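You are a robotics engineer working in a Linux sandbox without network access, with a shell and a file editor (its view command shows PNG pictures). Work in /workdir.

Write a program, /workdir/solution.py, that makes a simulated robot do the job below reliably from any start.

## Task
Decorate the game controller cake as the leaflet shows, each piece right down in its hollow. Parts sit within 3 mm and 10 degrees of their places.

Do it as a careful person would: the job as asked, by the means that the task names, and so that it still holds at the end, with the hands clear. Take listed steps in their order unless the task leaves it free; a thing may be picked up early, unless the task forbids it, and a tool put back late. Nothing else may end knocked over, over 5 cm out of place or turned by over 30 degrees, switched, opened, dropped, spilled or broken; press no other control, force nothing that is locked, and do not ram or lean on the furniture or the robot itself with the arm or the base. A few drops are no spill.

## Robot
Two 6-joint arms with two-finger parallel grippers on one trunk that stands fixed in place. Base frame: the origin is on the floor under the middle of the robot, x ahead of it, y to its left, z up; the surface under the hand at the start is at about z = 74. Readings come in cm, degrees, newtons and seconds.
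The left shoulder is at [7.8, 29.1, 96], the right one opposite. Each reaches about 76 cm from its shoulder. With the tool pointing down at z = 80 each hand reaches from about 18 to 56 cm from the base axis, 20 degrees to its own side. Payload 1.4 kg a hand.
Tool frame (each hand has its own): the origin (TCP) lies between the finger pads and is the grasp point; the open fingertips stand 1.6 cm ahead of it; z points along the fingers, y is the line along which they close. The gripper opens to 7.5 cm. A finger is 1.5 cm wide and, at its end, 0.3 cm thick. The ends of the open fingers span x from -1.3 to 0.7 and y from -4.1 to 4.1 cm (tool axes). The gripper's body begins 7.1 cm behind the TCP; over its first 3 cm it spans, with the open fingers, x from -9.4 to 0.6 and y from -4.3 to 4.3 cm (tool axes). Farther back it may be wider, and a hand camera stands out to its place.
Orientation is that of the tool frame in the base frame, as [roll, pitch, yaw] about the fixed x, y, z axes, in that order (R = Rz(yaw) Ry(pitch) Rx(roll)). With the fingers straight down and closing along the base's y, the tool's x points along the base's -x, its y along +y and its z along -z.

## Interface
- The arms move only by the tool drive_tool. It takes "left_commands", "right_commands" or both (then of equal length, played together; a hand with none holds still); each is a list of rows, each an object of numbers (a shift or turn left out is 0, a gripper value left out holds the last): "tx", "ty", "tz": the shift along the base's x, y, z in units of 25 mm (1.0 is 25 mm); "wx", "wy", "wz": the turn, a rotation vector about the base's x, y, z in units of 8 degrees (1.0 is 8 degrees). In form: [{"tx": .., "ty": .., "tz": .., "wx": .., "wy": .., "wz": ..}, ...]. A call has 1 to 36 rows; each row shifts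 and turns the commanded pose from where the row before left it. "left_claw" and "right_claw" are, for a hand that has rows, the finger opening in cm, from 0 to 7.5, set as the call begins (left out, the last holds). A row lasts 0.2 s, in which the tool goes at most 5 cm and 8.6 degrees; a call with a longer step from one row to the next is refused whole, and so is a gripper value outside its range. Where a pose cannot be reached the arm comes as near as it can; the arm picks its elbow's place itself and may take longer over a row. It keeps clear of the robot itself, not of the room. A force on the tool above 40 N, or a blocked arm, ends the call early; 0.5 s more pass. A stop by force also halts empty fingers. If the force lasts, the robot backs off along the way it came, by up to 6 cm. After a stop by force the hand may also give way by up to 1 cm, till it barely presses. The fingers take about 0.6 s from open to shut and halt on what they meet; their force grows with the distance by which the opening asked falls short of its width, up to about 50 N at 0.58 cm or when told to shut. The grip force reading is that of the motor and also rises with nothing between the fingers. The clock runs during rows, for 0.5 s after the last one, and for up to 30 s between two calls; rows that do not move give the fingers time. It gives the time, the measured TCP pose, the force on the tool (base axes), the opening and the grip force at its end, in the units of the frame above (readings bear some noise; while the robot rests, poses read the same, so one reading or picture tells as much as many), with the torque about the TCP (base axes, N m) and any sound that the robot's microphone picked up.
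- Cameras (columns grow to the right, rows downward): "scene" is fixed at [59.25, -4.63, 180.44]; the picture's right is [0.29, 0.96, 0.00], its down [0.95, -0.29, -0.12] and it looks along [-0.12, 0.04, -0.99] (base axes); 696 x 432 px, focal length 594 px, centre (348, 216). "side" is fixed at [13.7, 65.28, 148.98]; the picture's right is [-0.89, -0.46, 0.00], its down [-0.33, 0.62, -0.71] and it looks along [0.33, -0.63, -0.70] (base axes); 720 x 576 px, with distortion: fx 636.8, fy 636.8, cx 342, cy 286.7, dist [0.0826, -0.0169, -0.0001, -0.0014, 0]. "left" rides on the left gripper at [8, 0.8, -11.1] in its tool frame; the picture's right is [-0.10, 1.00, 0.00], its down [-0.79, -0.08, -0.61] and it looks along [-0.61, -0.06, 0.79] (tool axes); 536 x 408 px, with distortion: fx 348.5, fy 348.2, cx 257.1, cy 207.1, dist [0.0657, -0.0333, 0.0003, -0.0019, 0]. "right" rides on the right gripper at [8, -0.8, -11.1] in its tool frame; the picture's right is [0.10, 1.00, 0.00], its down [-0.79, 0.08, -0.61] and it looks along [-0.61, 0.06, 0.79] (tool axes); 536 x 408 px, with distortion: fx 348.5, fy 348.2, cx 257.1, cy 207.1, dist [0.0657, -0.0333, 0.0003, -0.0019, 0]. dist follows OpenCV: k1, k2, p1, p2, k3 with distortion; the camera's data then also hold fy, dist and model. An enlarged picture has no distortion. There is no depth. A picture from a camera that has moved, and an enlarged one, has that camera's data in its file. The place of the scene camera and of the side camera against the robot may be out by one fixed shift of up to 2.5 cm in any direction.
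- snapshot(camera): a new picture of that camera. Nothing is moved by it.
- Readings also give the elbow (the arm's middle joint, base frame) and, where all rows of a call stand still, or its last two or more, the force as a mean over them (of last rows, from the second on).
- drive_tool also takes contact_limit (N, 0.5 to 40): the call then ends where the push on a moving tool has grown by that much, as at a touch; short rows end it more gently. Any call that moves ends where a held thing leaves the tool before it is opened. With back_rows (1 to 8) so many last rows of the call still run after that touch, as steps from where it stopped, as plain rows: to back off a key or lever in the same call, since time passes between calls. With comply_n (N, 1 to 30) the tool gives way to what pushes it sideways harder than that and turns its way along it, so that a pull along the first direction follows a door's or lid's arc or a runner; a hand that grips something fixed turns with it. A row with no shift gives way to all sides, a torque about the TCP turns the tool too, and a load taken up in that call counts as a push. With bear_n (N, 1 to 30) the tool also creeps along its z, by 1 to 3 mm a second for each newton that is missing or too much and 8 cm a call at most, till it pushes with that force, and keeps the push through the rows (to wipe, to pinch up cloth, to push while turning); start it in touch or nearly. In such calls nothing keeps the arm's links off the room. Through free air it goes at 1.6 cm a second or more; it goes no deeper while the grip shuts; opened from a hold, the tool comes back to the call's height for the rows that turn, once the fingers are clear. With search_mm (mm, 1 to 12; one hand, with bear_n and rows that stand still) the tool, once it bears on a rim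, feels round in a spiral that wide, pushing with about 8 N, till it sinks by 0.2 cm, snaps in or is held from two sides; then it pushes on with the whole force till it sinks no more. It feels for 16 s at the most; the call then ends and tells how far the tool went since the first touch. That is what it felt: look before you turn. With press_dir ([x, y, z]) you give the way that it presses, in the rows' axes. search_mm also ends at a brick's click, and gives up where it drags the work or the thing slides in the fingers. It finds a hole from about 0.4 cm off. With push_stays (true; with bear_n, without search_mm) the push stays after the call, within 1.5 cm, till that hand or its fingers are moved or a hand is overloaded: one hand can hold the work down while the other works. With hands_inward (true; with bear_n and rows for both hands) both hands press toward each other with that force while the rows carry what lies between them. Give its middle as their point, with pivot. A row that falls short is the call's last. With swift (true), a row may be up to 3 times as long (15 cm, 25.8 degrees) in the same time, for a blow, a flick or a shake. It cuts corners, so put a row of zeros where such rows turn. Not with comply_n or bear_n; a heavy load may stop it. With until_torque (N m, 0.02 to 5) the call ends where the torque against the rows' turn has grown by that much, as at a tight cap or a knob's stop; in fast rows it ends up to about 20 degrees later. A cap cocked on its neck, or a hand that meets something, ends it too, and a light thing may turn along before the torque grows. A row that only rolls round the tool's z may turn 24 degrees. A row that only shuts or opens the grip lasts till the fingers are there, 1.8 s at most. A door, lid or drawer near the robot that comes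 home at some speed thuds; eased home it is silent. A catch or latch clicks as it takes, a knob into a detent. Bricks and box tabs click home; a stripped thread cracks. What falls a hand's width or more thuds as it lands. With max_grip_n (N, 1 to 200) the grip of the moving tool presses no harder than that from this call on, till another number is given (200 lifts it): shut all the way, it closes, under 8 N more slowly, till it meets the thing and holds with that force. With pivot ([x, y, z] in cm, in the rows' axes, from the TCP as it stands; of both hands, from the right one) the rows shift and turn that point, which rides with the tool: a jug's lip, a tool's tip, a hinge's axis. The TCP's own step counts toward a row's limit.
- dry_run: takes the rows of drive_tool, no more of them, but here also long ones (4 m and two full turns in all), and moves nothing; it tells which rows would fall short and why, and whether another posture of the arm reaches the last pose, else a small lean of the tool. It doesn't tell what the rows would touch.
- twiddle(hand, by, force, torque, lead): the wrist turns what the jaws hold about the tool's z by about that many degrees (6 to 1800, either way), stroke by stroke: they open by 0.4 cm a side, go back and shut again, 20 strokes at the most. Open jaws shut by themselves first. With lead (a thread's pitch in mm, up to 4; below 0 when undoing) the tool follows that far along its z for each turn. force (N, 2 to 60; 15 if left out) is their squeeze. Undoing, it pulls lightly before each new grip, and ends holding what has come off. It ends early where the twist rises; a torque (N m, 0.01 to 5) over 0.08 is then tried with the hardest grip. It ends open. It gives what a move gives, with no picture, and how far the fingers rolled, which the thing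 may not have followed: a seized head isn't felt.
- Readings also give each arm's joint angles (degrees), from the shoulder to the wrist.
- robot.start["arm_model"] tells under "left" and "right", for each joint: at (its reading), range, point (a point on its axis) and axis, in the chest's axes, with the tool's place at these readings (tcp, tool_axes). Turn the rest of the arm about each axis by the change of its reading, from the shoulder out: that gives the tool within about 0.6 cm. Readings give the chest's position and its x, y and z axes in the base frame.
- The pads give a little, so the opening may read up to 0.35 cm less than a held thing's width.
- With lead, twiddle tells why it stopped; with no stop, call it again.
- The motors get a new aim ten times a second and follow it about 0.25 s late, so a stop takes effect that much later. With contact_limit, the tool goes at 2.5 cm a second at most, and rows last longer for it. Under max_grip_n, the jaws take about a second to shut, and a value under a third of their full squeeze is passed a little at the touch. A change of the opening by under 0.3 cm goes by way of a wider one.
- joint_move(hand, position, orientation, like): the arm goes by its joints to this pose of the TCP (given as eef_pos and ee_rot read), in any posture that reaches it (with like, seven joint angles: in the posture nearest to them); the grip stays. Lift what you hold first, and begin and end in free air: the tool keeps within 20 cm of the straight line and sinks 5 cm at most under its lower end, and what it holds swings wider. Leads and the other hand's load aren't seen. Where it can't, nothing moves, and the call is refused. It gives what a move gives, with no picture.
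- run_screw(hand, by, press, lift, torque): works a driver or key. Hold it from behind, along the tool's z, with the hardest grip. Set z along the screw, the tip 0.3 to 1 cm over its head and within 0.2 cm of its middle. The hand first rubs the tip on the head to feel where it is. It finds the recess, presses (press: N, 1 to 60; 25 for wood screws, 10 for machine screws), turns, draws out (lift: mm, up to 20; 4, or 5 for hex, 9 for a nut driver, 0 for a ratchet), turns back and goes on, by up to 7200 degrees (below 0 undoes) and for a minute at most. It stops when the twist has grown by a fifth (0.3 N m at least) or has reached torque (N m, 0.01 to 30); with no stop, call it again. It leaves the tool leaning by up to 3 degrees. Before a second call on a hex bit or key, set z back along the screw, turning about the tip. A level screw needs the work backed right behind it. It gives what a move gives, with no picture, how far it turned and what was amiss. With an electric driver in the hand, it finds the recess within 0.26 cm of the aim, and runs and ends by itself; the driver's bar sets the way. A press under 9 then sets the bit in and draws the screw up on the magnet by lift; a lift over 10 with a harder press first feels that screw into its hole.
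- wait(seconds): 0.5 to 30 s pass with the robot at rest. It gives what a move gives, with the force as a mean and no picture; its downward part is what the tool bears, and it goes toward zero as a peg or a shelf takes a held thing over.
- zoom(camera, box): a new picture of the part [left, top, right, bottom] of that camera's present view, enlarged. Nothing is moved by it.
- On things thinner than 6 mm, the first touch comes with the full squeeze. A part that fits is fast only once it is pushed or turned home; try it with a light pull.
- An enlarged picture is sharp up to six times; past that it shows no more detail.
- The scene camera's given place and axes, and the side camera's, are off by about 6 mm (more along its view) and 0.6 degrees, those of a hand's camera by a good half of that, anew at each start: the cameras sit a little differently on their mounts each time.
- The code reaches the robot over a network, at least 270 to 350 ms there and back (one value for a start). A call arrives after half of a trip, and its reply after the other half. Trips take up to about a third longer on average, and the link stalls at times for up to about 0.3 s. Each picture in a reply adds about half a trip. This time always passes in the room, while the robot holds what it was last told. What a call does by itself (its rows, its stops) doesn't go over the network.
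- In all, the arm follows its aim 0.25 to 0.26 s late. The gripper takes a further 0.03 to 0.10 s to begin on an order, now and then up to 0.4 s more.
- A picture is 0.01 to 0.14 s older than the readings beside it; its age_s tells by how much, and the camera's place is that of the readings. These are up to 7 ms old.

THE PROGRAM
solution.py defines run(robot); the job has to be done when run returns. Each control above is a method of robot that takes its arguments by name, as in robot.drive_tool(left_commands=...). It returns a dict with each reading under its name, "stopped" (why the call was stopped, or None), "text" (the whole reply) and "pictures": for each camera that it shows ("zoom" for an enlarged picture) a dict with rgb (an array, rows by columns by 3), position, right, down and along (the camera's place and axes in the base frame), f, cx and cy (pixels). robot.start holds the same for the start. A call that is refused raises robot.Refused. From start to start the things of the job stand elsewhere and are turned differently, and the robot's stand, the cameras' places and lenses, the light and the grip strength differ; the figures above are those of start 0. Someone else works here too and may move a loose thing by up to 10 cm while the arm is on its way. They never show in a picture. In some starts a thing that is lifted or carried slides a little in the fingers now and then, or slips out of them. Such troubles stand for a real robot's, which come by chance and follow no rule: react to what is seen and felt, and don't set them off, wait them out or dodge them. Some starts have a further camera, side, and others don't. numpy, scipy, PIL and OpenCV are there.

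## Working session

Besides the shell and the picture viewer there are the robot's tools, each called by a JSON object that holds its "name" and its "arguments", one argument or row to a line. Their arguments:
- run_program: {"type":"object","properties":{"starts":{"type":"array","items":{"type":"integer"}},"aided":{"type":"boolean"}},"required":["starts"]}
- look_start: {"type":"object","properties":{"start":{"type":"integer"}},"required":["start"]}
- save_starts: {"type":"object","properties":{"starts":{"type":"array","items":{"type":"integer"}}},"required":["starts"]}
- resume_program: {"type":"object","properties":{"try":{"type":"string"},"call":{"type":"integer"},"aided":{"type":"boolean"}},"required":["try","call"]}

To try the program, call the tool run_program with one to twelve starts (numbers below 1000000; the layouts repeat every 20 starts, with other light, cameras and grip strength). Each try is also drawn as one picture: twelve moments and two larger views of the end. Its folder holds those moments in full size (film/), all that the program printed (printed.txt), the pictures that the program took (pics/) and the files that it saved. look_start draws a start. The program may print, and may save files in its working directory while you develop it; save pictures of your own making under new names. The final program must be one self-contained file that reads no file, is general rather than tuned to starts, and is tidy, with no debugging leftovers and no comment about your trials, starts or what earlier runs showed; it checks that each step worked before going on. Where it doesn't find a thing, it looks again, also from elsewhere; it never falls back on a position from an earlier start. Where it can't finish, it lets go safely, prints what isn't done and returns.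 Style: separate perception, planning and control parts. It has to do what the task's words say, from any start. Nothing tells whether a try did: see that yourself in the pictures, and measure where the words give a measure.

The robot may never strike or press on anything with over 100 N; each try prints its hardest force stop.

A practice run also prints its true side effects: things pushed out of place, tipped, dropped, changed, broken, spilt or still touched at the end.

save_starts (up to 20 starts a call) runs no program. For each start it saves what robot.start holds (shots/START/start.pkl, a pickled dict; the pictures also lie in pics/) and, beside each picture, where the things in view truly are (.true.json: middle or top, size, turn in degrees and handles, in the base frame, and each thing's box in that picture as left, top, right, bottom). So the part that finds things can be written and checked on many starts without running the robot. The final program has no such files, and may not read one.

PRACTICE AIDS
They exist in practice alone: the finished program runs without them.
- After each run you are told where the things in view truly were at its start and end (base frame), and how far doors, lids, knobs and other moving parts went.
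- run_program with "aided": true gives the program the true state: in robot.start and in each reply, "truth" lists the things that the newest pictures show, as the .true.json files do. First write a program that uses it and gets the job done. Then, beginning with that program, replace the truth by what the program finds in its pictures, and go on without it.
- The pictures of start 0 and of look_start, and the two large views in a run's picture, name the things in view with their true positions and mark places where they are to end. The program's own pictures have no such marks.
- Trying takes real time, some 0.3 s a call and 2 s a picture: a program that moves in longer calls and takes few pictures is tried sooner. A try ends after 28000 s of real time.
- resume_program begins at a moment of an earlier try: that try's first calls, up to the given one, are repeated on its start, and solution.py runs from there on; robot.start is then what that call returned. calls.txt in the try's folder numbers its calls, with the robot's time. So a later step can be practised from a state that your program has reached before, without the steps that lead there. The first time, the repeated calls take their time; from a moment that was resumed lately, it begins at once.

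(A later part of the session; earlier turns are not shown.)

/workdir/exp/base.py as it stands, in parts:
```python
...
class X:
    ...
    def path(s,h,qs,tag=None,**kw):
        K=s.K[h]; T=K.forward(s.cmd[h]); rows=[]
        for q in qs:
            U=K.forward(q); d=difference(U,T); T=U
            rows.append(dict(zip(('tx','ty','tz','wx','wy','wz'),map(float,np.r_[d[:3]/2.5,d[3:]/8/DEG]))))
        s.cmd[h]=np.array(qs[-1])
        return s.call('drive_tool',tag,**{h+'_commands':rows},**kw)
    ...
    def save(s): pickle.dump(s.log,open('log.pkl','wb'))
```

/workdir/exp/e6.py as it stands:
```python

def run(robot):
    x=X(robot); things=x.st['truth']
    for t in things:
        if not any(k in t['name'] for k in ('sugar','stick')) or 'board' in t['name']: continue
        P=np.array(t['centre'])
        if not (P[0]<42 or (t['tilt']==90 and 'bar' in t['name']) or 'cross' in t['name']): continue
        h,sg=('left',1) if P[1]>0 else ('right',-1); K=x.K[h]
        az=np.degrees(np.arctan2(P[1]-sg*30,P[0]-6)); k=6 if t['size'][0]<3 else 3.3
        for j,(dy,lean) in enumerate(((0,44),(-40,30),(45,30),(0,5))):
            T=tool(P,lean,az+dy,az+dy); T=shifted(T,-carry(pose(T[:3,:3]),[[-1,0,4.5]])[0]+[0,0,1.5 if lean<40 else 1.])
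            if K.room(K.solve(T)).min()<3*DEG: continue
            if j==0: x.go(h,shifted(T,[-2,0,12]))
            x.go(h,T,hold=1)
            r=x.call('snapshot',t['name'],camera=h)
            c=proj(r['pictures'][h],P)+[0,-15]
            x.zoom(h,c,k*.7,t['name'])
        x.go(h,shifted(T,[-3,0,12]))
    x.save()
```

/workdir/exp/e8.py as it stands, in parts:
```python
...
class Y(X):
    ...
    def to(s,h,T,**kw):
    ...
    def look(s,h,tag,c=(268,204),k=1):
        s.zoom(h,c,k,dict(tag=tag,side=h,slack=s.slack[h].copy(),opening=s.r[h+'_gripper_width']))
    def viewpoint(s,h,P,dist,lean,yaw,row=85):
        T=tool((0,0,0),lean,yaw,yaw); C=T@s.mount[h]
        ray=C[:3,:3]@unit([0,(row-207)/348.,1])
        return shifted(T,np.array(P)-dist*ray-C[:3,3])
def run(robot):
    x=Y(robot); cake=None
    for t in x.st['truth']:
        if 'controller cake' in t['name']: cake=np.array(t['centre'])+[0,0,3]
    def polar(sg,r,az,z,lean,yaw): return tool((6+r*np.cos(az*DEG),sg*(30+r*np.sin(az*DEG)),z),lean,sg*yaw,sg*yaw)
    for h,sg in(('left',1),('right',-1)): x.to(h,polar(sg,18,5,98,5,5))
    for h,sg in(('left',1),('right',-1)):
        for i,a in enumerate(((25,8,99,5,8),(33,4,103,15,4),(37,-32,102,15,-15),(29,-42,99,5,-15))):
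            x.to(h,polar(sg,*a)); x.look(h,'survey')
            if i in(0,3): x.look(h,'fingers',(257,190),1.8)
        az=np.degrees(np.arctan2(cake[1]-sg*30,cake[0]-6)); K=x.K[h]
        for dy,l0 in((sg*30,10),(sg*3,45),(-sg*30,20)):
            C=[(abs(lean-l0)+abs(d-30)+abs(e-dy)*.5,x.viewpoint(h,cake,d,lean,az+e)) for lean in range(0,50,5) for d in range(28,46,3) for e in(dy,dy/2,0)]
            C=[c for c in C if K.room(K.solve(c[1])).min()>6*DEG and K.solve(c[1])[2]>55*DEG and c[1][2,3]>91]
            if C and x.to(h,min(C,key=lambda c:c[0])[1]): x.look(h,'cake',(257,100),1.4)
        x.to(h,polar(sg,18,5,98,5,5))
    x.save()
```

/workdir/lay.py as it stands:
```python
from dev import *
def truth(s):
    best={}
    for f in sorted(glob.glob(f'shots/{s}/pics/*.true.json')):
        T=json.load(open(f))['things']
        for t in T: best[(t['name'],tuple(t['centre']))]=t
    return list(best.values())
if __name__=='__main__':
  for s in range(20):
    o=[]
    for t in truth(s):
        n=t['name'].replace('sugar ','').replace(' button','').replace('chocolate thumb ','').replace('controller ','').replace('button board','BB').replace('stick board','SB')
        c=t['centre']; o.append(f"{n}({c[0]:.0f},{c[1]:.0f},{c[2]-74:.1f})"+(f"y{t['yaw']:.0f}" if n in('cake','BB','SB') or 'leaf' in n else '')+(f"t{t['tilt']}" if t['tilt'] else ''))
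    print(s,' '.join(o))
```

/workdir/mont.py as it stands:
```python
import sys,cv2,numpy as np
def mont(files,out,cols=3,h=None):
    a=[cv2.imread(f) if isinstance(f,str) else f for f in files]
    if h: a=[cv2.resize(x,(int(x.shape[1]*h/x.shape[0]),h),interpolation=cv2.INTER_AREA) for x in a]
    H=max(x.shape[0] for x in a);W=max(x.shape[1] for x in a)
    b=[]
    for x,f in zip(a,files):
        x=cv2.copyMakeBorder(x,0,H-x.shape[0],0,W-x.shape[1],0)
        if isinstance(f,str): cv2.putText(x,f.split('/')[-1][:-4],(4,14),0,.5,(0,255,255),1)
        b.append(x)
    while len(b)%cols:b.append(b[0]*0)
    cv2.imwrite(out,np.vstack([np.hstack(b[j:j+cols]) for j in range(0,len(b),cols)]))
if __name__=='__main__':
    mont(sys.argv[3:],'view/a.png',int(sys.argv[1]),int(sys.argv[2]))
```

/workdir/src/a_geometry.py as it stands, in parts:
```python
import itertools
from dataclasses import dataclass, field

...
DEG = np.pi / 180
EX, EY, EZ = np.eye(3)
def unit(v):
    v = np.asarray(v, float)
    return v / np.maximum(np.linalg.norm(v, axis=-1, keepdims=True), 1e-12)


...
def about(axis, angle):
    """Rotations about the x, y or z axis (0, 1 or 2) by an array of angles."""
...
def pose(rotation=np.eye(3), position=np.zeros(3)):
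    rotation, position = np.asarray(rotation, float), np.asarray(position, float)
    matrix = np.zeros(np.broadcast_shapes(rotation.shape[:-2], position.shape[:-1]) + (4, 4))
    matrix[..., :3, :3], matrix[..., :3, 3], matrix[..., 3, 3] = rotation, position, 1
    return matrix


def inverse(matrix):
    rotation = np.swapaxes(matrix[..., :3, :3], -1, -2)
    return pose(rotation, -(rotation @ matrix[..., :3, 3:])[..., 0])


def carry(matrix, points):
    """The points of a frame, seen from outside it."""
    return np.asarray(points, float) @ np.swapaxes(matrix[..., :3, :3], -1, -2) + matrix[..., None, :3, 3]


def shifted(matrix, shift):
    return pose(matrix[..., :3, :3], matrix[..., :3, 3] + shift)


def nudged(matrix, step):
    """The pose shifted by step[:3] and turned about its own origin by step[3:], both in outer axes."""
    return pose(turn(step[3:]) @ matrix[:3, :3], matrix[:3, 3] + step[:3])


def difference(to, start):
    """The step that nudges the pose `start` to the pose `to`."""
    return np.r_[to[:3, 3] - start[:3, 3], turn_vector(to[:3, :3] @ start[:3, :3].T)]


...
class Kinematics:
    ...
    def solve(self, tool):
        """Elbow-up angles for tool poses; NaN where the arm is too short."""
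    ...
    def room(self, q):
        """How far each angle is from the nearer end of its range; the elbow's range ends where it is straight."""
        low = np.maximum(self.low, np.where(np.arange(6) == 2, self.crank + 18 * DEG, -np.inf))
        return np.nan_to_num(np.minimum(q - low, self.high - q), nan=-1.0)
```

View /workdir/view/a.png

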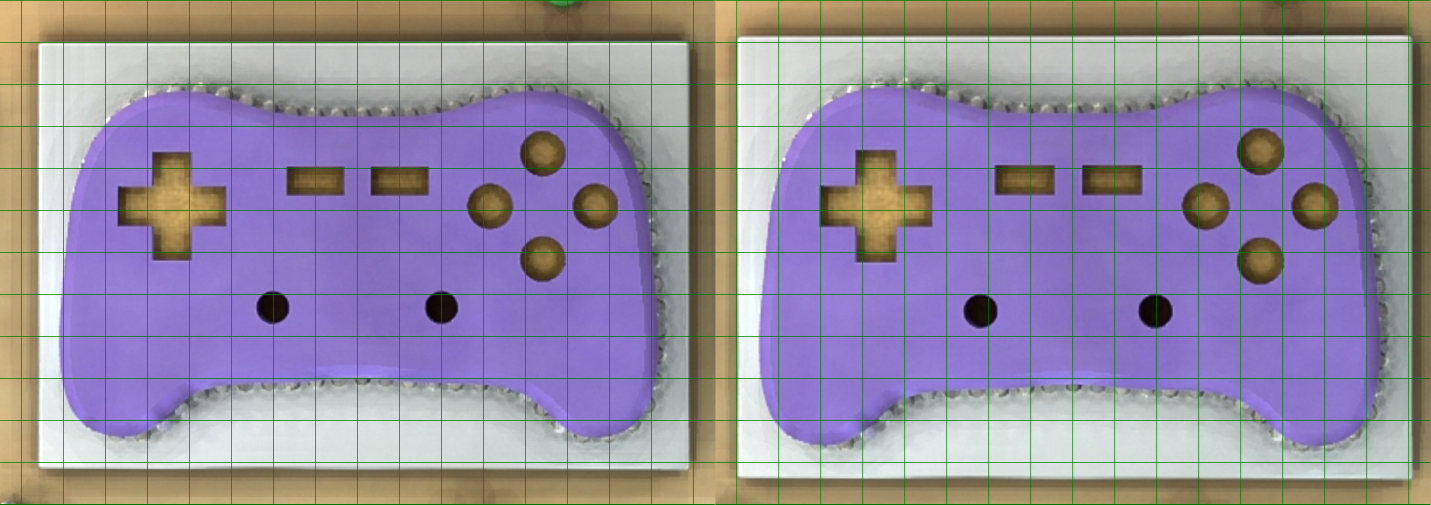

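```bash
cd /workdir && cat > src/b_models.py <<'E'

# =====================================================================================================================
# Shapes of the pieces, the cake and the gripper, and what the leaflet asks for.
# =====================================================================================================================


def revolved(profile):
    """Points of a round body about the z axis, from (radius, height) pairs."""
    angles = np.linspace(0, 2 * np.pi, 32, endpoint=False)
    return np.array([(r * np.cos(a), r * np.sin(a), z) for r, z in profile for a in angles])


def rounded_box(size, radius):
    signs = np.array(list(itertools.product((-1, 1), repeat=3)))
    ways = unit(list(itertools.product((0, 1), repeat=3))[1:])
    return (signs[:, None] * (np.array(size) / 2 - radius + radius * ways)).reshape(-1, 3)


def yaws(count):
    return about(2, np.arange(count) * 2 * np.pi / count)


@dataclass(eq=False)
class Shape:
    """A union of convex parts about its middle, with z up when it stands as it should."""

    parts: list
    alike: np.ndarray = field(default_factory=lambda: yaws(1))  # turns that leave it looking the same
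    rests: tuple = ()  # its axes that point up when it lies still on a level surface, the upright one first
    round: bool = False

    def __post_init__(self):
        self.points = np.vstack(self.parts)
        self.size = np.ptp(self.points, axis=0)
        self.radius = np.linalg.norm(self.points, axis=1).max()

    def drop(self, rotation):
        """How far its lowest point is under its middle."""
        return -(rotation[..., 2, :] @ self.points.T).min(-1)


OVER = about(0, np.pi)
BUTTON = Shape([revolved([(0.85, -0.95), (1, -0.8), (1, 0.6), (0.68, 0.85), (0, 0.95)])], yaws(36), (EZ, EX, -EZ), True)
BAR = Shape([rounded_box((2.6, 1.2, 1.8), 0.15)], np.r_[yaws(2), yaws(2) @ OVER], (EZ, EY, EX))
CROSS = Shape([rounded_box((5, 1.7, 1.8), 0.15), rounded_box((1.7, 5, 1.8), 0.15)], np.r_[yaws(4), yaws(4) @ OVER],
              (EZ, EX, unit([1, 1, 0])))
STICK = Shape([revolved([(1.6, 1.15), (1.6, 2.05), (1.2, 2.35), (0, 2.45)]),
               revolved([(0.55, -2.45), (0.7, -2.3), (0.7, 1.15)])], yaws(36), (EZ, unit([0.97, 0, 0.24]), -EZ), True)
BOARD = Shape([rounded_box((17, 19, 1), 0.2)])
HOLDER = Shape([rounded_box((11, 2.6, 1.8), 0.2)])


@dataclass(eq=False)
class Thing:
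    name: str
    shape: Shape
    colours: tuple  # one for each part of the shape
    pose: np.ndarray = None

    def parts(self):
        return [carry(self.pose, part) for part in self.shape.parts]


@dataclass(eq=False)
class Hollow:
    """A hollow in the cake's frame: x along the cake toward the buttons, y away from the grips, z = 0 at the top."""

    piece: str
    place: tuple
    depth: float
    rim: np.ndarray  # counterclockwise, about the place

    def rim_points(self):
        return np.c_[self.rim + self.place, np.zeros(len(self.rim))]


def ring(radius):
    return revolved([(radius, 0)])[:, :2]


def quarters(corners):
    return np.vstack([np.array(corners) @ rotation[:2, :2].T for rotation in yaws(4)])


PIECES = {"cross": (CROSS, ("black", "black")), "bar": (BAR, ("white",)), "stick": (STICK, ("brown", "tan")),
          **{colour + " button": (BUTTON, (colour,)) for colour in ("orange", "pink", "green", "yellow", "red")}}
SLOT = np.array([(1.38, -0.68), (1.38, 0.68), (-1.38, 0.68), (-1.38, -0.68)])
STEPS = [
    [Hollow("cross", (-8.8, 2.5), 0.8, quarters([(2.58, -0.93), (2.58, 0.93), (0.93, 0.93)]))],
    [Hollow("bar", (x, 3.7), 0.8, SLOT) for x in (-2, 2)],
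    [Hollow(colour + " button", place, 0.8, ring(1.08)) for colour, place in
     (("orange", (6.3, 2.5)), ("pink", (8.8, 5)), ("green", (11.3, 2.5)), ("yellow", (8.8, 0)))],
    [Hollow("stick", (x, -2.3), 2.0, ring(0.78)) for x in (-4, 4)],
]
HOLLOWS = [hollow for step in STEPS for hollow in step]

CAKE_HEIGHT, TRAY_HEIGHT = 6.0, 0.9
CAKE_HALF = np.array([(0, -5.7), (6.5, -6), (7.8, -6.4), (9.9, -8.2), (11.2, -8.5), (12.7, -8.2), (13.8, -7), (14.2, -4.3),
                      (13.6, 2.9), (12.6, 5.7), (11.4, 7), (9.5, 7.9), (7.5, 7.95), (3.5, 6.9)])
CAKE_TOP = np.c_[np.r_[CAKE_HALF, CAKE_HALF[:0:-1] * [-1, 1]], np.zeros(2 * len(CAKE_HALF) - 1)]
TRAY = rounded_box((32, 21, TRAY_HEIGHT), 0) + (TRAY_HEIGHT / 2 - CAKE_HEIGHT) * EZ

# Sections of a finger from the tip back: z, the two ends in x, and its thickness at these two ends.
FINGER = np.array([(1.6, 0.55, -0.6, 0.25, 0.25), (-1.4, 0.6, -3.4, 0.8, 0.8), (-3.5, 0.6, -5.35, 1.75, 1.2),
                   (-4.5, 0.6, -6.85, 2.15, 1.5), (-5.2, 0.6, -9.3, 2.45, 1.5), (-7.4, 0.6, -9.3, 2.7, 2.7)])


def finger_parts(opening):
    sections = [np.array([(near, 0, z), (far, 0, z), (near, thick, z), (far, thin, z)]) + opening / 2 * EY
                for z, near, far, thick, thin in FINGER]
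    return [np.r_[a, b] * [1, side, 1] for a, b in zip(sections, sections[1:]) for side in (-1, 1)]


def gripper_parts(opening):
    """Convex parts of the gripper in the tool's frame: the fingers, the body and the wrist."""
    body = rounded_box((10, 2 * max(4.3, opening / 2 + 2.7), 4.2), 0) + [-4.4, 0, -8]
    wrist = rounded_box((10, 7, 12), 1.5) + [-6, 0, -16]
    return finger_parts(opening) + [body, wrist]
E
cat > src/c_vision.py <<'E'

# =====================================================================================================================
# Perception, first part: pictures, colours, and fitting shapes to edges.
# =====================================================================================================================

# Mean and spread of log(red / green), log(blue / green) and log(brightness), all relative to the table's wood.
COLOURS = {
    "wood": ((0.0, 0.0, 0.0), (0.05, 0.07, 0.35)),
    "tan": ((0.05, -0.22, -0.25), (0.06, 0.08, 0.4)),
    "purple": ((0.06, 0.87, -0.15), (0.07, 0.14, 0.45)),
    "teal": ((-0.42, 0.39, -0.1), (0.07, 0.08, 0.4)),
    "blue": ((-0.65, 0.72, -0.5), (0.1, 0.1, 0.4)),
    "white": ((-0.13, 0.26, 0.1), (0.06, 0.08, 0.3)),
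    "black": ((-0.16, 0.36, -1.1), (0.07, 0.09, 0.3)),
    "brown": ((0.13, 0.14, -0.85), (0.1, 0.08, 0.3)),
    "pink": ((0.42, 0.53, -0.1), (0.12, 0.1, 0.4)),
    "red": ((1.0, 0.32, -0.6), (0.17, 0.14, 0.4)),
    "orange": ((0.52, -0.62, -0.4), (0.13, 0.22, 0.4)),
    "yellow": ((0.01, -0.85, -0.2), (0.1, 0.22, 0.4)),
    "green": ((-0.72, -0.38, -0.6), (0.16, 0.2, 0.4)),
}
WOOD_TINT = np.array([0.18, -0.39])


def sampled(image, pixels):
    """The image at fractional pixels, given as an array of rows by columns by two."""
    pixels = np.clip(pixels, -1e3, 1e4).astype(np.float32)
    return cv2.remap(image, pixels[..., 0], pixels[..., 1], cv2.INTER_LINEAR, borderMode=cv2.BORDER_REPLICATE)


def blurred(image, sigma):
    return cv2.GaussianBlur(image.astype(np.float32), (0, 0), sigma)


def disc(radius):
    return cv2.getStructuringElement(cv2.MORPH_ELLIPSE, (2 * int(round(radius)) + 1,) * 2)


def fill(canvas, corners, value=1):
    cv2.fillPoly(canvas, [np.int32(np.clip(corners, -5e3, 5e3) * 8)], value, shift=3)


def hull(points):
    """Indices of the corners of the convex hull of 2-d points, counterclockwise with y up."""
    return cv2.convexHull(np.float32(points), returnPoints=False)[:, 0]


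class View:
    """A picture without distortion, with the place of its camera and what the own gripper covers of it."""

    def __init__(self, picture, mount, opening, tint):
        self.image = picture["rgb"].astype(np.float32)
        self.focal, self.centre = picture["f"], np.array([picture["cx"], picture["cy"]]) - 0.5
        self.size = np.array(self.image.shape[1::-1])
        self.pose = mount
        self.gripper = self.mask(gripper_parts(opening), 0.1)
        self.tint = tint

    def project(self, points):
        inner = (points - self.pose[:3, 3]) @ self.pose[:3, :3]
        return inner[..., :2] / np.maximum(inner[..., 2:], 0.5) * self.focal + self.centre

    def rays(self, pixels):
        flat = (np.asarray(pixels) - self.centre) / self.focal
        return unit(np.concatenate([flat, np.ones_like(flat[..., :1])], -1) @ self.pose[:3, :3].T)

    def on_level(self, pixels, height):
        rays = self.rays(pixels)
        return self.pose[:3, 3] + rays * (height - self.pose[2, 3]) / np.minimum(rays[..., 2:], -0.02)

    def scale(self, point):
        """Pixels to the cm at a point."""
        return self.focal / np.maximum((point - self.pose[:3, 3]) @ self.pose[:3, 2], 3)

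    def shows(self, pixels, hidden):
        inside = np.all((pixels >= 1) & (pixels <= self.size - 2), -1)
        whole = np.clip(np.rint(pixels), 0, self.size - 1).astype(int)
        return inside & ~hidden[whole[..., 1], whole[..., 0]]

    def mask(self, parts, margin=0.0):
        canvas = np.zeros(self.size[::-1], np.uint8)
        for part in parts:
            if np.all((part - self.pose[:3, 3]) @ self.pose[:3, 2] < 1):
                continue
            pixels = self.project(part)
            corners = np.clip(pixels[hull(pixels)], -5e3, 5e3)
            fill(canvas, corners)
            width = int(2 * margin * self.scale(part.mean(0)))
            if width:
                cv2.polylines(canvas, [np.int32(corners)], True, 1, min(width, 200))
        return canvas > 0

    @cached_property
    def features(self):
        smooth = blurred(self.image, 1.0) + 6
        light = smooth.mean(-1)
        usual = np.percentile(light[~self.gripper | self.gripper.all()], 60)
        logs = np.log(smooth)
        return np.stack([logs[..., 0] - logs[..., 1] - self.tint[0], logs[..., 2] - logs[..., 1] - self.tint[1],
                         np.log(light / usual)], -1).astype(np.float32)

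    @cached_property
    def shares(self):
        """For each colour, how likely each pixel is to have it."""
        odds = {}
        for name, (mean, spread) in COLOURS.items():
            distance = (((self.features - np.float32(mean)) / np.float32(spread)) ** 2).sum(-1)
            odds[name] = (1 + distance / 6) ** -4.5 / np.float32(np.prod(spread) ** 0.5)
        total = sum(odds.values())
        return {name: odd / total for name, odd in odds.items()}

    def wood_tint(self):
        return self.tint + np.median(self.features[(self.shares["wood"] > 0.5) & ~self.gripper, :2], 0)


@dataclass
class Edges:
    """Points of a model, in its own frame, and where along their normals a picture shows them."""

    view: View
    points: np.ndarray
    pixels: np.ndarray
    normals: np.ndarray
    found: np.ndarray  # between 0 and 1

    def misses(self, place):
        return np.sum((self.view.project(carry(place, self.points)) - self.pixels) * self.normals, 1)

    def slopes(self, place):
        """How each miss changes with a nudge of the place."""
        view, points = self.view, carry(place, self.points)
        inner = (points - view.pose[:3, 3]) @ view.pose[:3, :3]
        depth = -np.sum(self.normals * inner[:, :2], 1) / inner[:, 2]
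        push = view.focal / inner[:, 2:] * np.c_[self.normals, depth] @ view.pose[:3, :3].T
        return np.c_[push, np.cross(points - place[:3, 3], push)]

    def support(self, place, tolerance=1.5):
        return self.found * np.exp(-0.5 * (self.misses(place) / tolerance) ** 2)


def firmness(shift, turning, axes=np.eye(3)):
    """Information matrix of a pose that is known to these spreads along and about the given axes."""
    both = np.kron(np.eye(2), axes)
    return both @ np.diag(1 / np.r_[shift * np.ones(3), turning * np.ones(3)] ** 2) @ both.T


def settle(place, edges, tolerance, prior, firm, drifts, drift_spreads):
    """Robust least squares: the place that fits the edges and the prior, where each view may be shifted a little.

    Returns the place and the views' shifts.
    """
    for _ in range(3):
        normal = np.diag(np.r_[np.zeros(6), np.repeat(1 / np.square(drift_spreads), 3)])
        normal[:6, :6] = firm
        pull = normal @ np.r_[difference(place, prior), np.ravel(drifts)]
        for index, (edge, drift) in enumerate(zip(edges, drifts)):
            misses, slopes = edge.misses(shifted(place, drift)), edge.slopes(shifted(place, drift))
            weights = edge.found / (1 + (misses / tolerance) ** 2) ** 2 / tolerance ** 2 / 3
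            rows = np.zeros((len(misses), len(pull)))
            rows[:, :6], rows[:, 6 + 3 * index:9 + 3 * index] = slopes, slopes[:, :3]
            normal += rows.T @ (rows * weights[:, None])
            pull += rows.T @ (weights * misses)
        step = -np.linalg.solve(normal, pull)
        place, drifts = nudged(place, step[:6]), drifts + step[6:].reshape(-1, 3)
    return place, drifts


def along_border(corners, pixels, spacing):
    """Evenly spaced points on a closed polygon, and its normals there in the picture, which point out of it."""
    sides = np.roll(pixels, -1, 0) - pixels
    lengths = np.linalg.norm(sides, axis=1)
    ends = np.cumsum(lengths)
    at = np.linspace(0, ends[-1], int(np.clip(ends[-1] / spacing, 16, 160)), endpoint=False)
    side = np.minimum(np.searchsorted(ends, at, "right"), len(ends) - 1)
    part = 1 - (ends[side] - at) / np.maximum(lengths[side], 1e-9)
    sense = np.sign(np.sum(pixels[:, 0] * sides[:, 1] - pixels[:, 1] * sides[:, 0]))
    points = corners[side] + part[:, None] * (np.roll(corners, -1, 0) - corners)[side]
    return points, sense * unit(sides[side, ::-1] * [1, -1])


def best_peaks(strength, score, offsets):
    """In each row, the offset of the peak of `strength` that scores best, to a part of a pixel, and that score."""
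    peaks = (strength[:, 1:-1] >= strength[:, :-2]) & (strength[:, 1:-1] > strength[:, 2:])
    scores = score[:, 1:-1] * peaks
    rows, best = np.arange(len(score)), scores.argmax(1) + 1
    before, at, after = (strength[rows, best + k] for k in (-1, 0, 1))
    part = np.clip(0.5 * (before - after) / np.minimum(before - 2 * at + after, -1e-6), -0.5, 0.5)
    return offsets[best] + part, scores.max(1)


def best_shift(image, pixels, normals, reach):
    """The shift in the picture that lays a border on the steepest outward fall of the image."""
    step = max(1.0, reach / 12)
    smooth = blurred(image, 0.8 * step)
    shifts = np.stack(np.meshgrid(*[np.arange(-reach, reach + 0.1, step)] * 2), -1).reshape(-1, 1, 2)
    across = (step + 1) * normals
    fall = (sampled(smooth, pixels + shifts - across) - sampled(smooth, pixels + shifts + across)).sum(1)
    return shifts[np.argmax(fall * (1 - 0.1 * np.sum(shifts[:, 0] ** 2, 1) / reach ** 2)), 0]


def slid(view, place, shift):
    """The place moved across the view so that its picture shifts by so many pixels."""
    return shifted(place, view.pose[:3, :2] @ shift / view.scale(place[:3, 3]))


def silhouette(view, shape, place):
    """Points of the shape on its outline in the view, their normals in the picture, and the part of each."""
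    polygons = []
    for part in shape.parts:
        pixels = view.project(carry(place, part))
        corners = hull(pixels)
        polygons.append((part[corners], pixels[corners]))
    found = []
    for index, (corners, pixels) in enumerate(polygons):
        points, normals = along_border(corners, pixels, 3)
        keep = np.ones(len(points), bool)
        for _, other in polygons[:index] + polygons[index + 1:]:
            outward = unit((np.roll(other, -1, 0) - other)[:, ::-1] * [1, -1])
            keep &= (view.project(carry(place, points)) @ outward.T - np.sum(other * outward, 1)).max(1) > 1
        found.append((points[keep], normals[keep], np.full(keep.sum(), index)))
    return [np.concatenate(column) for column in zip(*found)]


def outline_edges(view, thing, place, hidden, reach):
    """Edges near the thing's outline that have its colour on the inside and another on the outside."""
    points, normals, parts = silhouette(view, thing.shape, place)
    pixels = view.project(carry(place, points))
    keep = view.shows(pixels, hidden) & view.shows(pixels + 3 * normals, hidden)
    if not keep.any():
        return Edges(view, points[keep], pixels[keep], normals[keep], np.zeros(0))
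    points, normals, parts, pixels = points[keep], normals[keep], parts[keep], pixels[keep]
    offsets = np.arange(-int(reach) - 6, int(reach) + 7.0)
    grid = pixels[:, None] + offsets[:, None] * normals[:, None]
    colour = sampled(view.image, grid)
    strength = np.linalg.norm(ndimage.gaussian_filter1d(colour, 1.2, 1, order=1), axis=2)
    own = np.array([sampled(view.shares[name], grid) for name in thing.colours])[parts, np.arange(len(parts))]
    own = ndimage.uniform_filter1d(own, 3, 1)
    contrast = strength / (strength + 0.02 * colour.mean(-1) + 0.3)
    score = contrast * (0.15 + np.roll(own, 3, 1)) * (1.1 - np.roll(own, -4, 1))
    score *= view.shows(grid, hidden) * (np.abs(offsets) <= reach) * (1 - 0.4 * (offsets / reach) ** 2)
    offset, best = best_peaks(strength, score, offsets)
    return Edges(view, points, pixels + offset[:, None] * normals, normals, np.clip((best - 0.08) / 0.3, 0, 1))


@dataclass
class Sight:
    """A view of a thing: what is hidden in it, and how far its camera may be off (cm)."""

    view: View
    hidden: np.ndarray
    doubt: float = 0.001


@dataclass
class Fit:
    place: np.ndarray
    support: float  # the part of the visible outline that lies on edges
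    seen: int  # points of the outline that are visible


def fit_thing(thing, start, sights, firm, reach=0.4, prior=None):
    """Moves a thing from `start` till its outline lies on the edges in all the sights."""
    place, drifts = start, np.zeros((len(sights), 3))
    scales = [sight.view.scale(start[:3, 3]) for sight in sights]
    for part in (1, 1, 0.5, 0.25, 0.12, 0):
        reaches = [max(3.0, part * reach * scale) for scale in scales]
        edges = [outline_edges(sight.view, thing, shifted(place, drift), sight.hidden, pixels)
                 for sight, drift, pixels in zip(sights, drifts, reaches)]
        place, drifts = settle(place, edges, max(reaches) / 2.5, start if prior is None else prior, firm, drifts,
                               [sight.doubt for sight in sights])
    support = np.concatenate([edge.support(shifted(place, drift)) for edge, drift in zip(edges, drifts)])
    return Fit(place, support.sum() / (len(support) + 5), len(support))


def rim_samples(view, cake, hidden):
    """Visible points on the rims of the hollows, and their normals in the picture."""
    borders = [along_border(rim, view.project(carry(cake, rim)), 2.5) for rim in map(Hollow.rim_points, HOLLOWS)]
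    points, normals = (np.concatenate(column) for column in zip(*borders))
    pixels = view.project(carry(cake, points))
    keep = view.shows(pixels, hidden) & view.shows(pixels + 3 * normals, hidden) & view.shows(pixels - 3 * normals, hidden)
    return points[keep], pixels[keep], normals[keep]


def rim_edges(view, cake, hidden, reach):
    """Edges near the rims at which the blue rises to that of the icing."""
    points, pixels, normals = rim_samples(view, cake, hidden)
    if not len(points):
        return Edges(view, points, pixels, normals, np.zeros(0))
    offsets = np.arange(-int(reach) - 5, int(reach) + 6.0)
    grid = pixels[:, None] + offsets[:, None] * normals[:, None]
    blue = sampled(view.image, grid)[..., 2]
    rise = ndimage.gaussian_filter1d(blue, 1.0, 1, order=1)
    icing = np.percentile(blue[:, -3], 70)
    bright = np.clip(4 * np.roll(blue, -4, 1) / icing - 2.4, 0, 1) * np.roll(sampled(view.shares["purple"], grid), -4, 1)
    score = np.maximum(rise, 0) / (np.abs(rise) + 0.02 * icing) * bright
    score *= view.shows(grid, hidden) * (np.abs(offsets) <= reach) * (1 - 0.3 * (offsets / reach) ** 2)
    offset, best = best_peaks(rise, score, offsets)
    return Edges(view, points, pixels + offset[:, None] * normals, normals, np.clip((best - 0.2) / 0.3, 0, 1))


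def icing_share(view):
    """How likely each pixel is to show the cake's lit top."""
    blue, purple = blurred(view.image[..., 2], 0.7), view.shares["purple"]
    if (purple > 0.5).sum() < 50:
        return 0 * purple
    return purple * np.clip(4 * blue / np.percentile(blue[purple > 0.5], 70) - 2.4, 0, 1)


def fit_cake(view, start, hidden, firm, reach):
    """Fits the rims of the hollows, which are expected within `reach` cm of their places at `start`.

    Returns the fit and the information matrix that the edges give it.
    """
    points, pixels, normals = rim_samples(view, start, hidden)
    if len(points) < 12:
        return Fit(start, 0.0, 0), np.zeros((6, 6))
    scale = view.scale(carry(start, points).mean(0))
    cake = slid(view, start, best_shift(-icing_share(view), pixels, normals, reach * scale))
    for part in (1, 1, 0.6, 0.35, 0.2, 0):
        pixels = max(2.5, part * min(reach / 2, 0.8) * scale)
        edges = rim_edges(view, cake, hidden, pixels)
        cake, _ = settle(cake, [edges], pixels / 2.5, start, firm, np.zeros((1, 3)), [0.001])
    support, slopes = edges.support(cake, 1.0), edges.slopes(cake)
    return Fit(cake, support.sum() / (len(support) + 5), len(support)), slopes.T @ (slopes * support[:, None]) / 3
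E
sed -i 's/^from dataclasses import dataclass, field/from dataclasses import dataclass, field, replace\nfrom functools import cached_property/' src/a_geometry.py
cat > dev.py <<'E'
import sys,glob,json,pickle,os,time
exec(compile(''.join(open(f).read() for f in sorted(glob.glob('/workdir/src/[a-z]_*.py'))),'/workdir/.all.py','exec'))
open('/workdir/.all.py','w').write(''.join(open(f).read() for f in sorted(glob.glob('/workdir/src/[a-z]_*.py'))))
from mont import mont
np.set_printoptions(precision=2,suppress=True,linewidth=170)
def rd(r,h): return pose(Rotation.from_euler('xyz',r[h+'_ee_rot'],degrees=True).as_matrix(),r[h+'_eef_pos'])
def loadpic(f):
    p={k:(np.array(v) if isinstance(v,list) else v) for k,v in json.load(open(f[:-4]+'.json')).items()}
    p['rgb']=cv2.imread(f)[...,::-1].copy(); p['file']=f; return p
def campose(p):
    u,_,vt=np.linalg.svd(np.c_[p['right'],p['down'],p['along']]); return pose(u@vt,p['position'])
def picfiles(run):
    return sorted([f for f in glob.glob(run+'/pics/*.png') if not os.path.basename(f).startswith('000')],key=lambda f:int(os.path.basename(f).split('_')[0]))
def loadlog(run):
    L=pickle.load(open(run+'/log.pkl','rb')); fs=iter(picfiles(run))
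    for e in L[1:]:
        for c,p in e[2].get('pictures',{}).items(): p['file']=next(fs)
    return L
SURVEYS=['runs/012_start9','runs/012_start22']+['runs/013_start%d'%s for s in(20,23,24,33,35,37,39)]
def shots(run):
    L=loadlog(run); out=[]
    for name,kw,r,ex in L:
        if name=='zoom':
            p=loadpic(r['pictures']['zoom']['file']); out.append(dict(ex['tag'],pic=p))
    return L[0][2],out
def bgr(v,gain=1.3): return np.uint8(np.clip(v.image[...,::-1]*gain,0,255)).copy()
def dots(im,px,col=(0,255,0),r=0):
    for p in px:
        if np.abs(p).max()<5000: cv2.circle(im,(int(round(p[0])),int(round(p[1]))),r,col,-1)
    return im
def draw_thing(im,v,shape,place,col=(0,255,0)): return dots(im,v.project(carry(place,silhouette(v,shape,place)[0])),col)
def draw_cake(im,v,cake,col=(0,255,0)): return dots(im,rim_samples(v,cake,v.gripper)[1],col)
PAL=dict(wood=(90,140,180),tan=(60,170,220),purple=(200,70,130),teal=(160,150,70),blue=(200,50,0),white=(255,255,255),black=(0,0,0),brown=(20,50,100),pink=(200,130,255),red=(0,0,255),orange=(0,130,255),yellow=(0,255,255),green=(0,200,0))
def classes(v): return np.uint8(sum(v.shares[k][...,None]*np.array(PAL[k]) for k in v.shares))
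E
cat > t9.py <<'E'
from dev import *
run='runs/009_start6'; L=loadlog(run); st=L[0][2]; ims=[]; D=[]
from lay import truth
T=truth(6)
for name,kw,r,ex in L:
    if 'left_eef_pos' in r: last=r
    if name=='zoom':
        h=kw['camera']; p=loadpic(r['pictures']['zoom']['file']); C=campose(p)
        v=View(p,inverse(rd(last,h))@C,7.5,WOOD_TINT); v.pose=C
        D.append((v,ex['tag'],rd(last,h)))
        if len(D)%2==0: ims+=[bgr(v),classes(v)]
mont(ims,'view/a.png',6,230)
E
python t9.py
```

```text
(no output)
```

View /workdir/view/a.png

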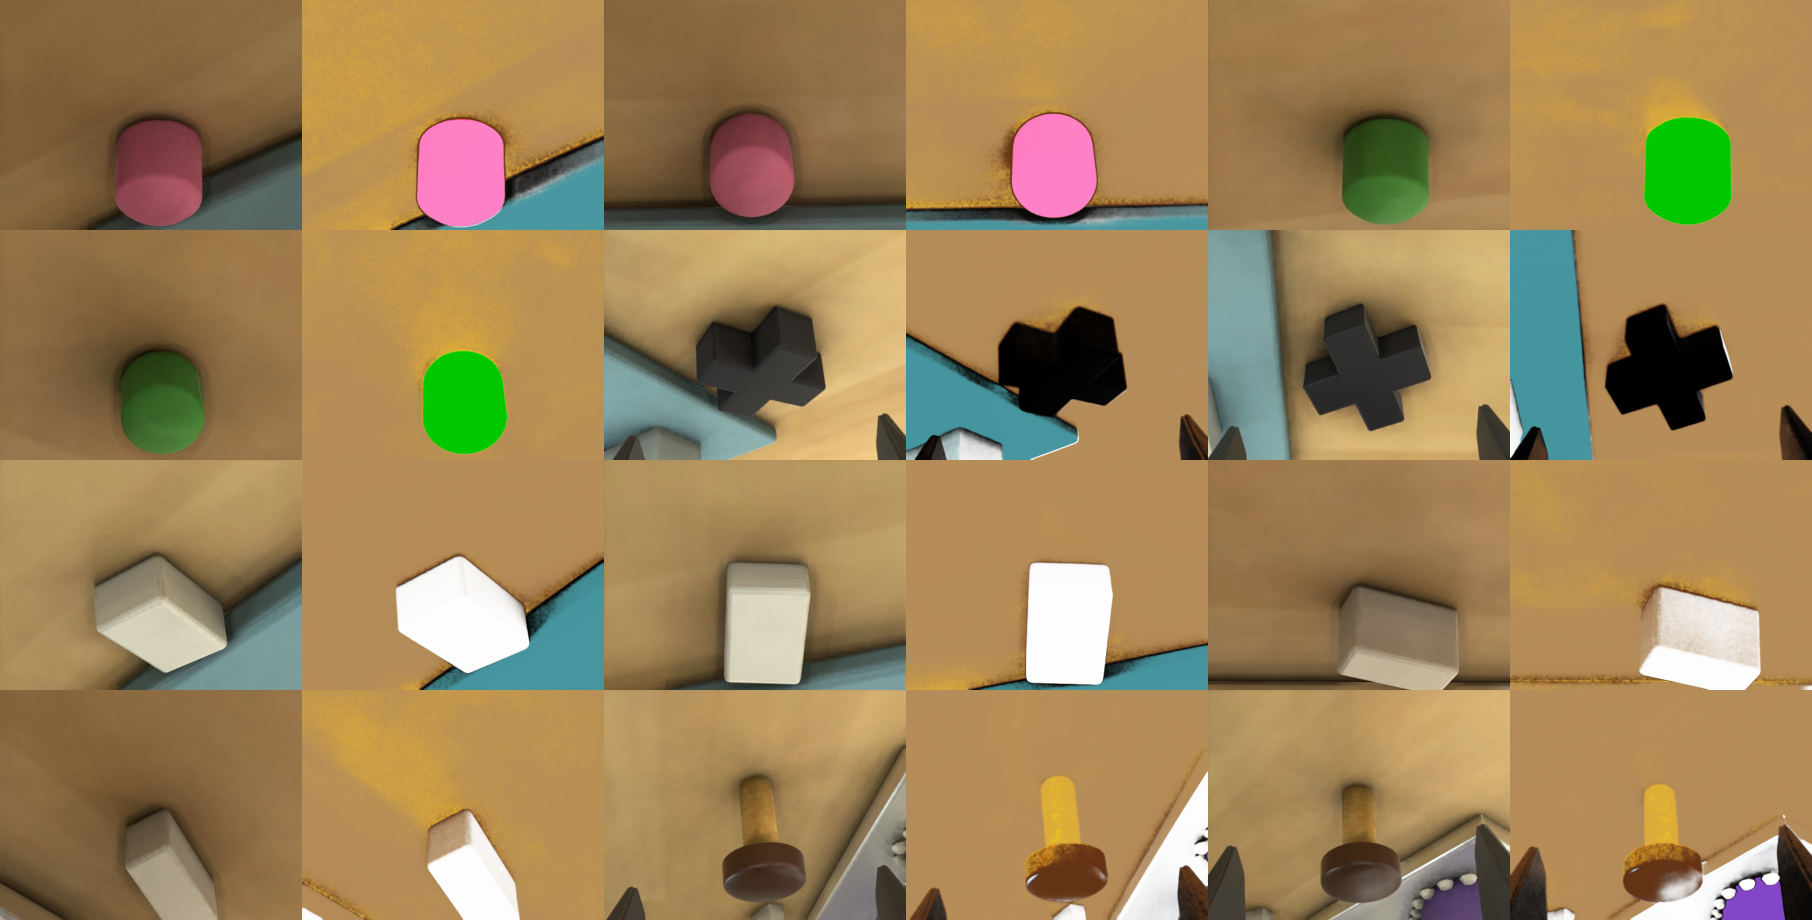

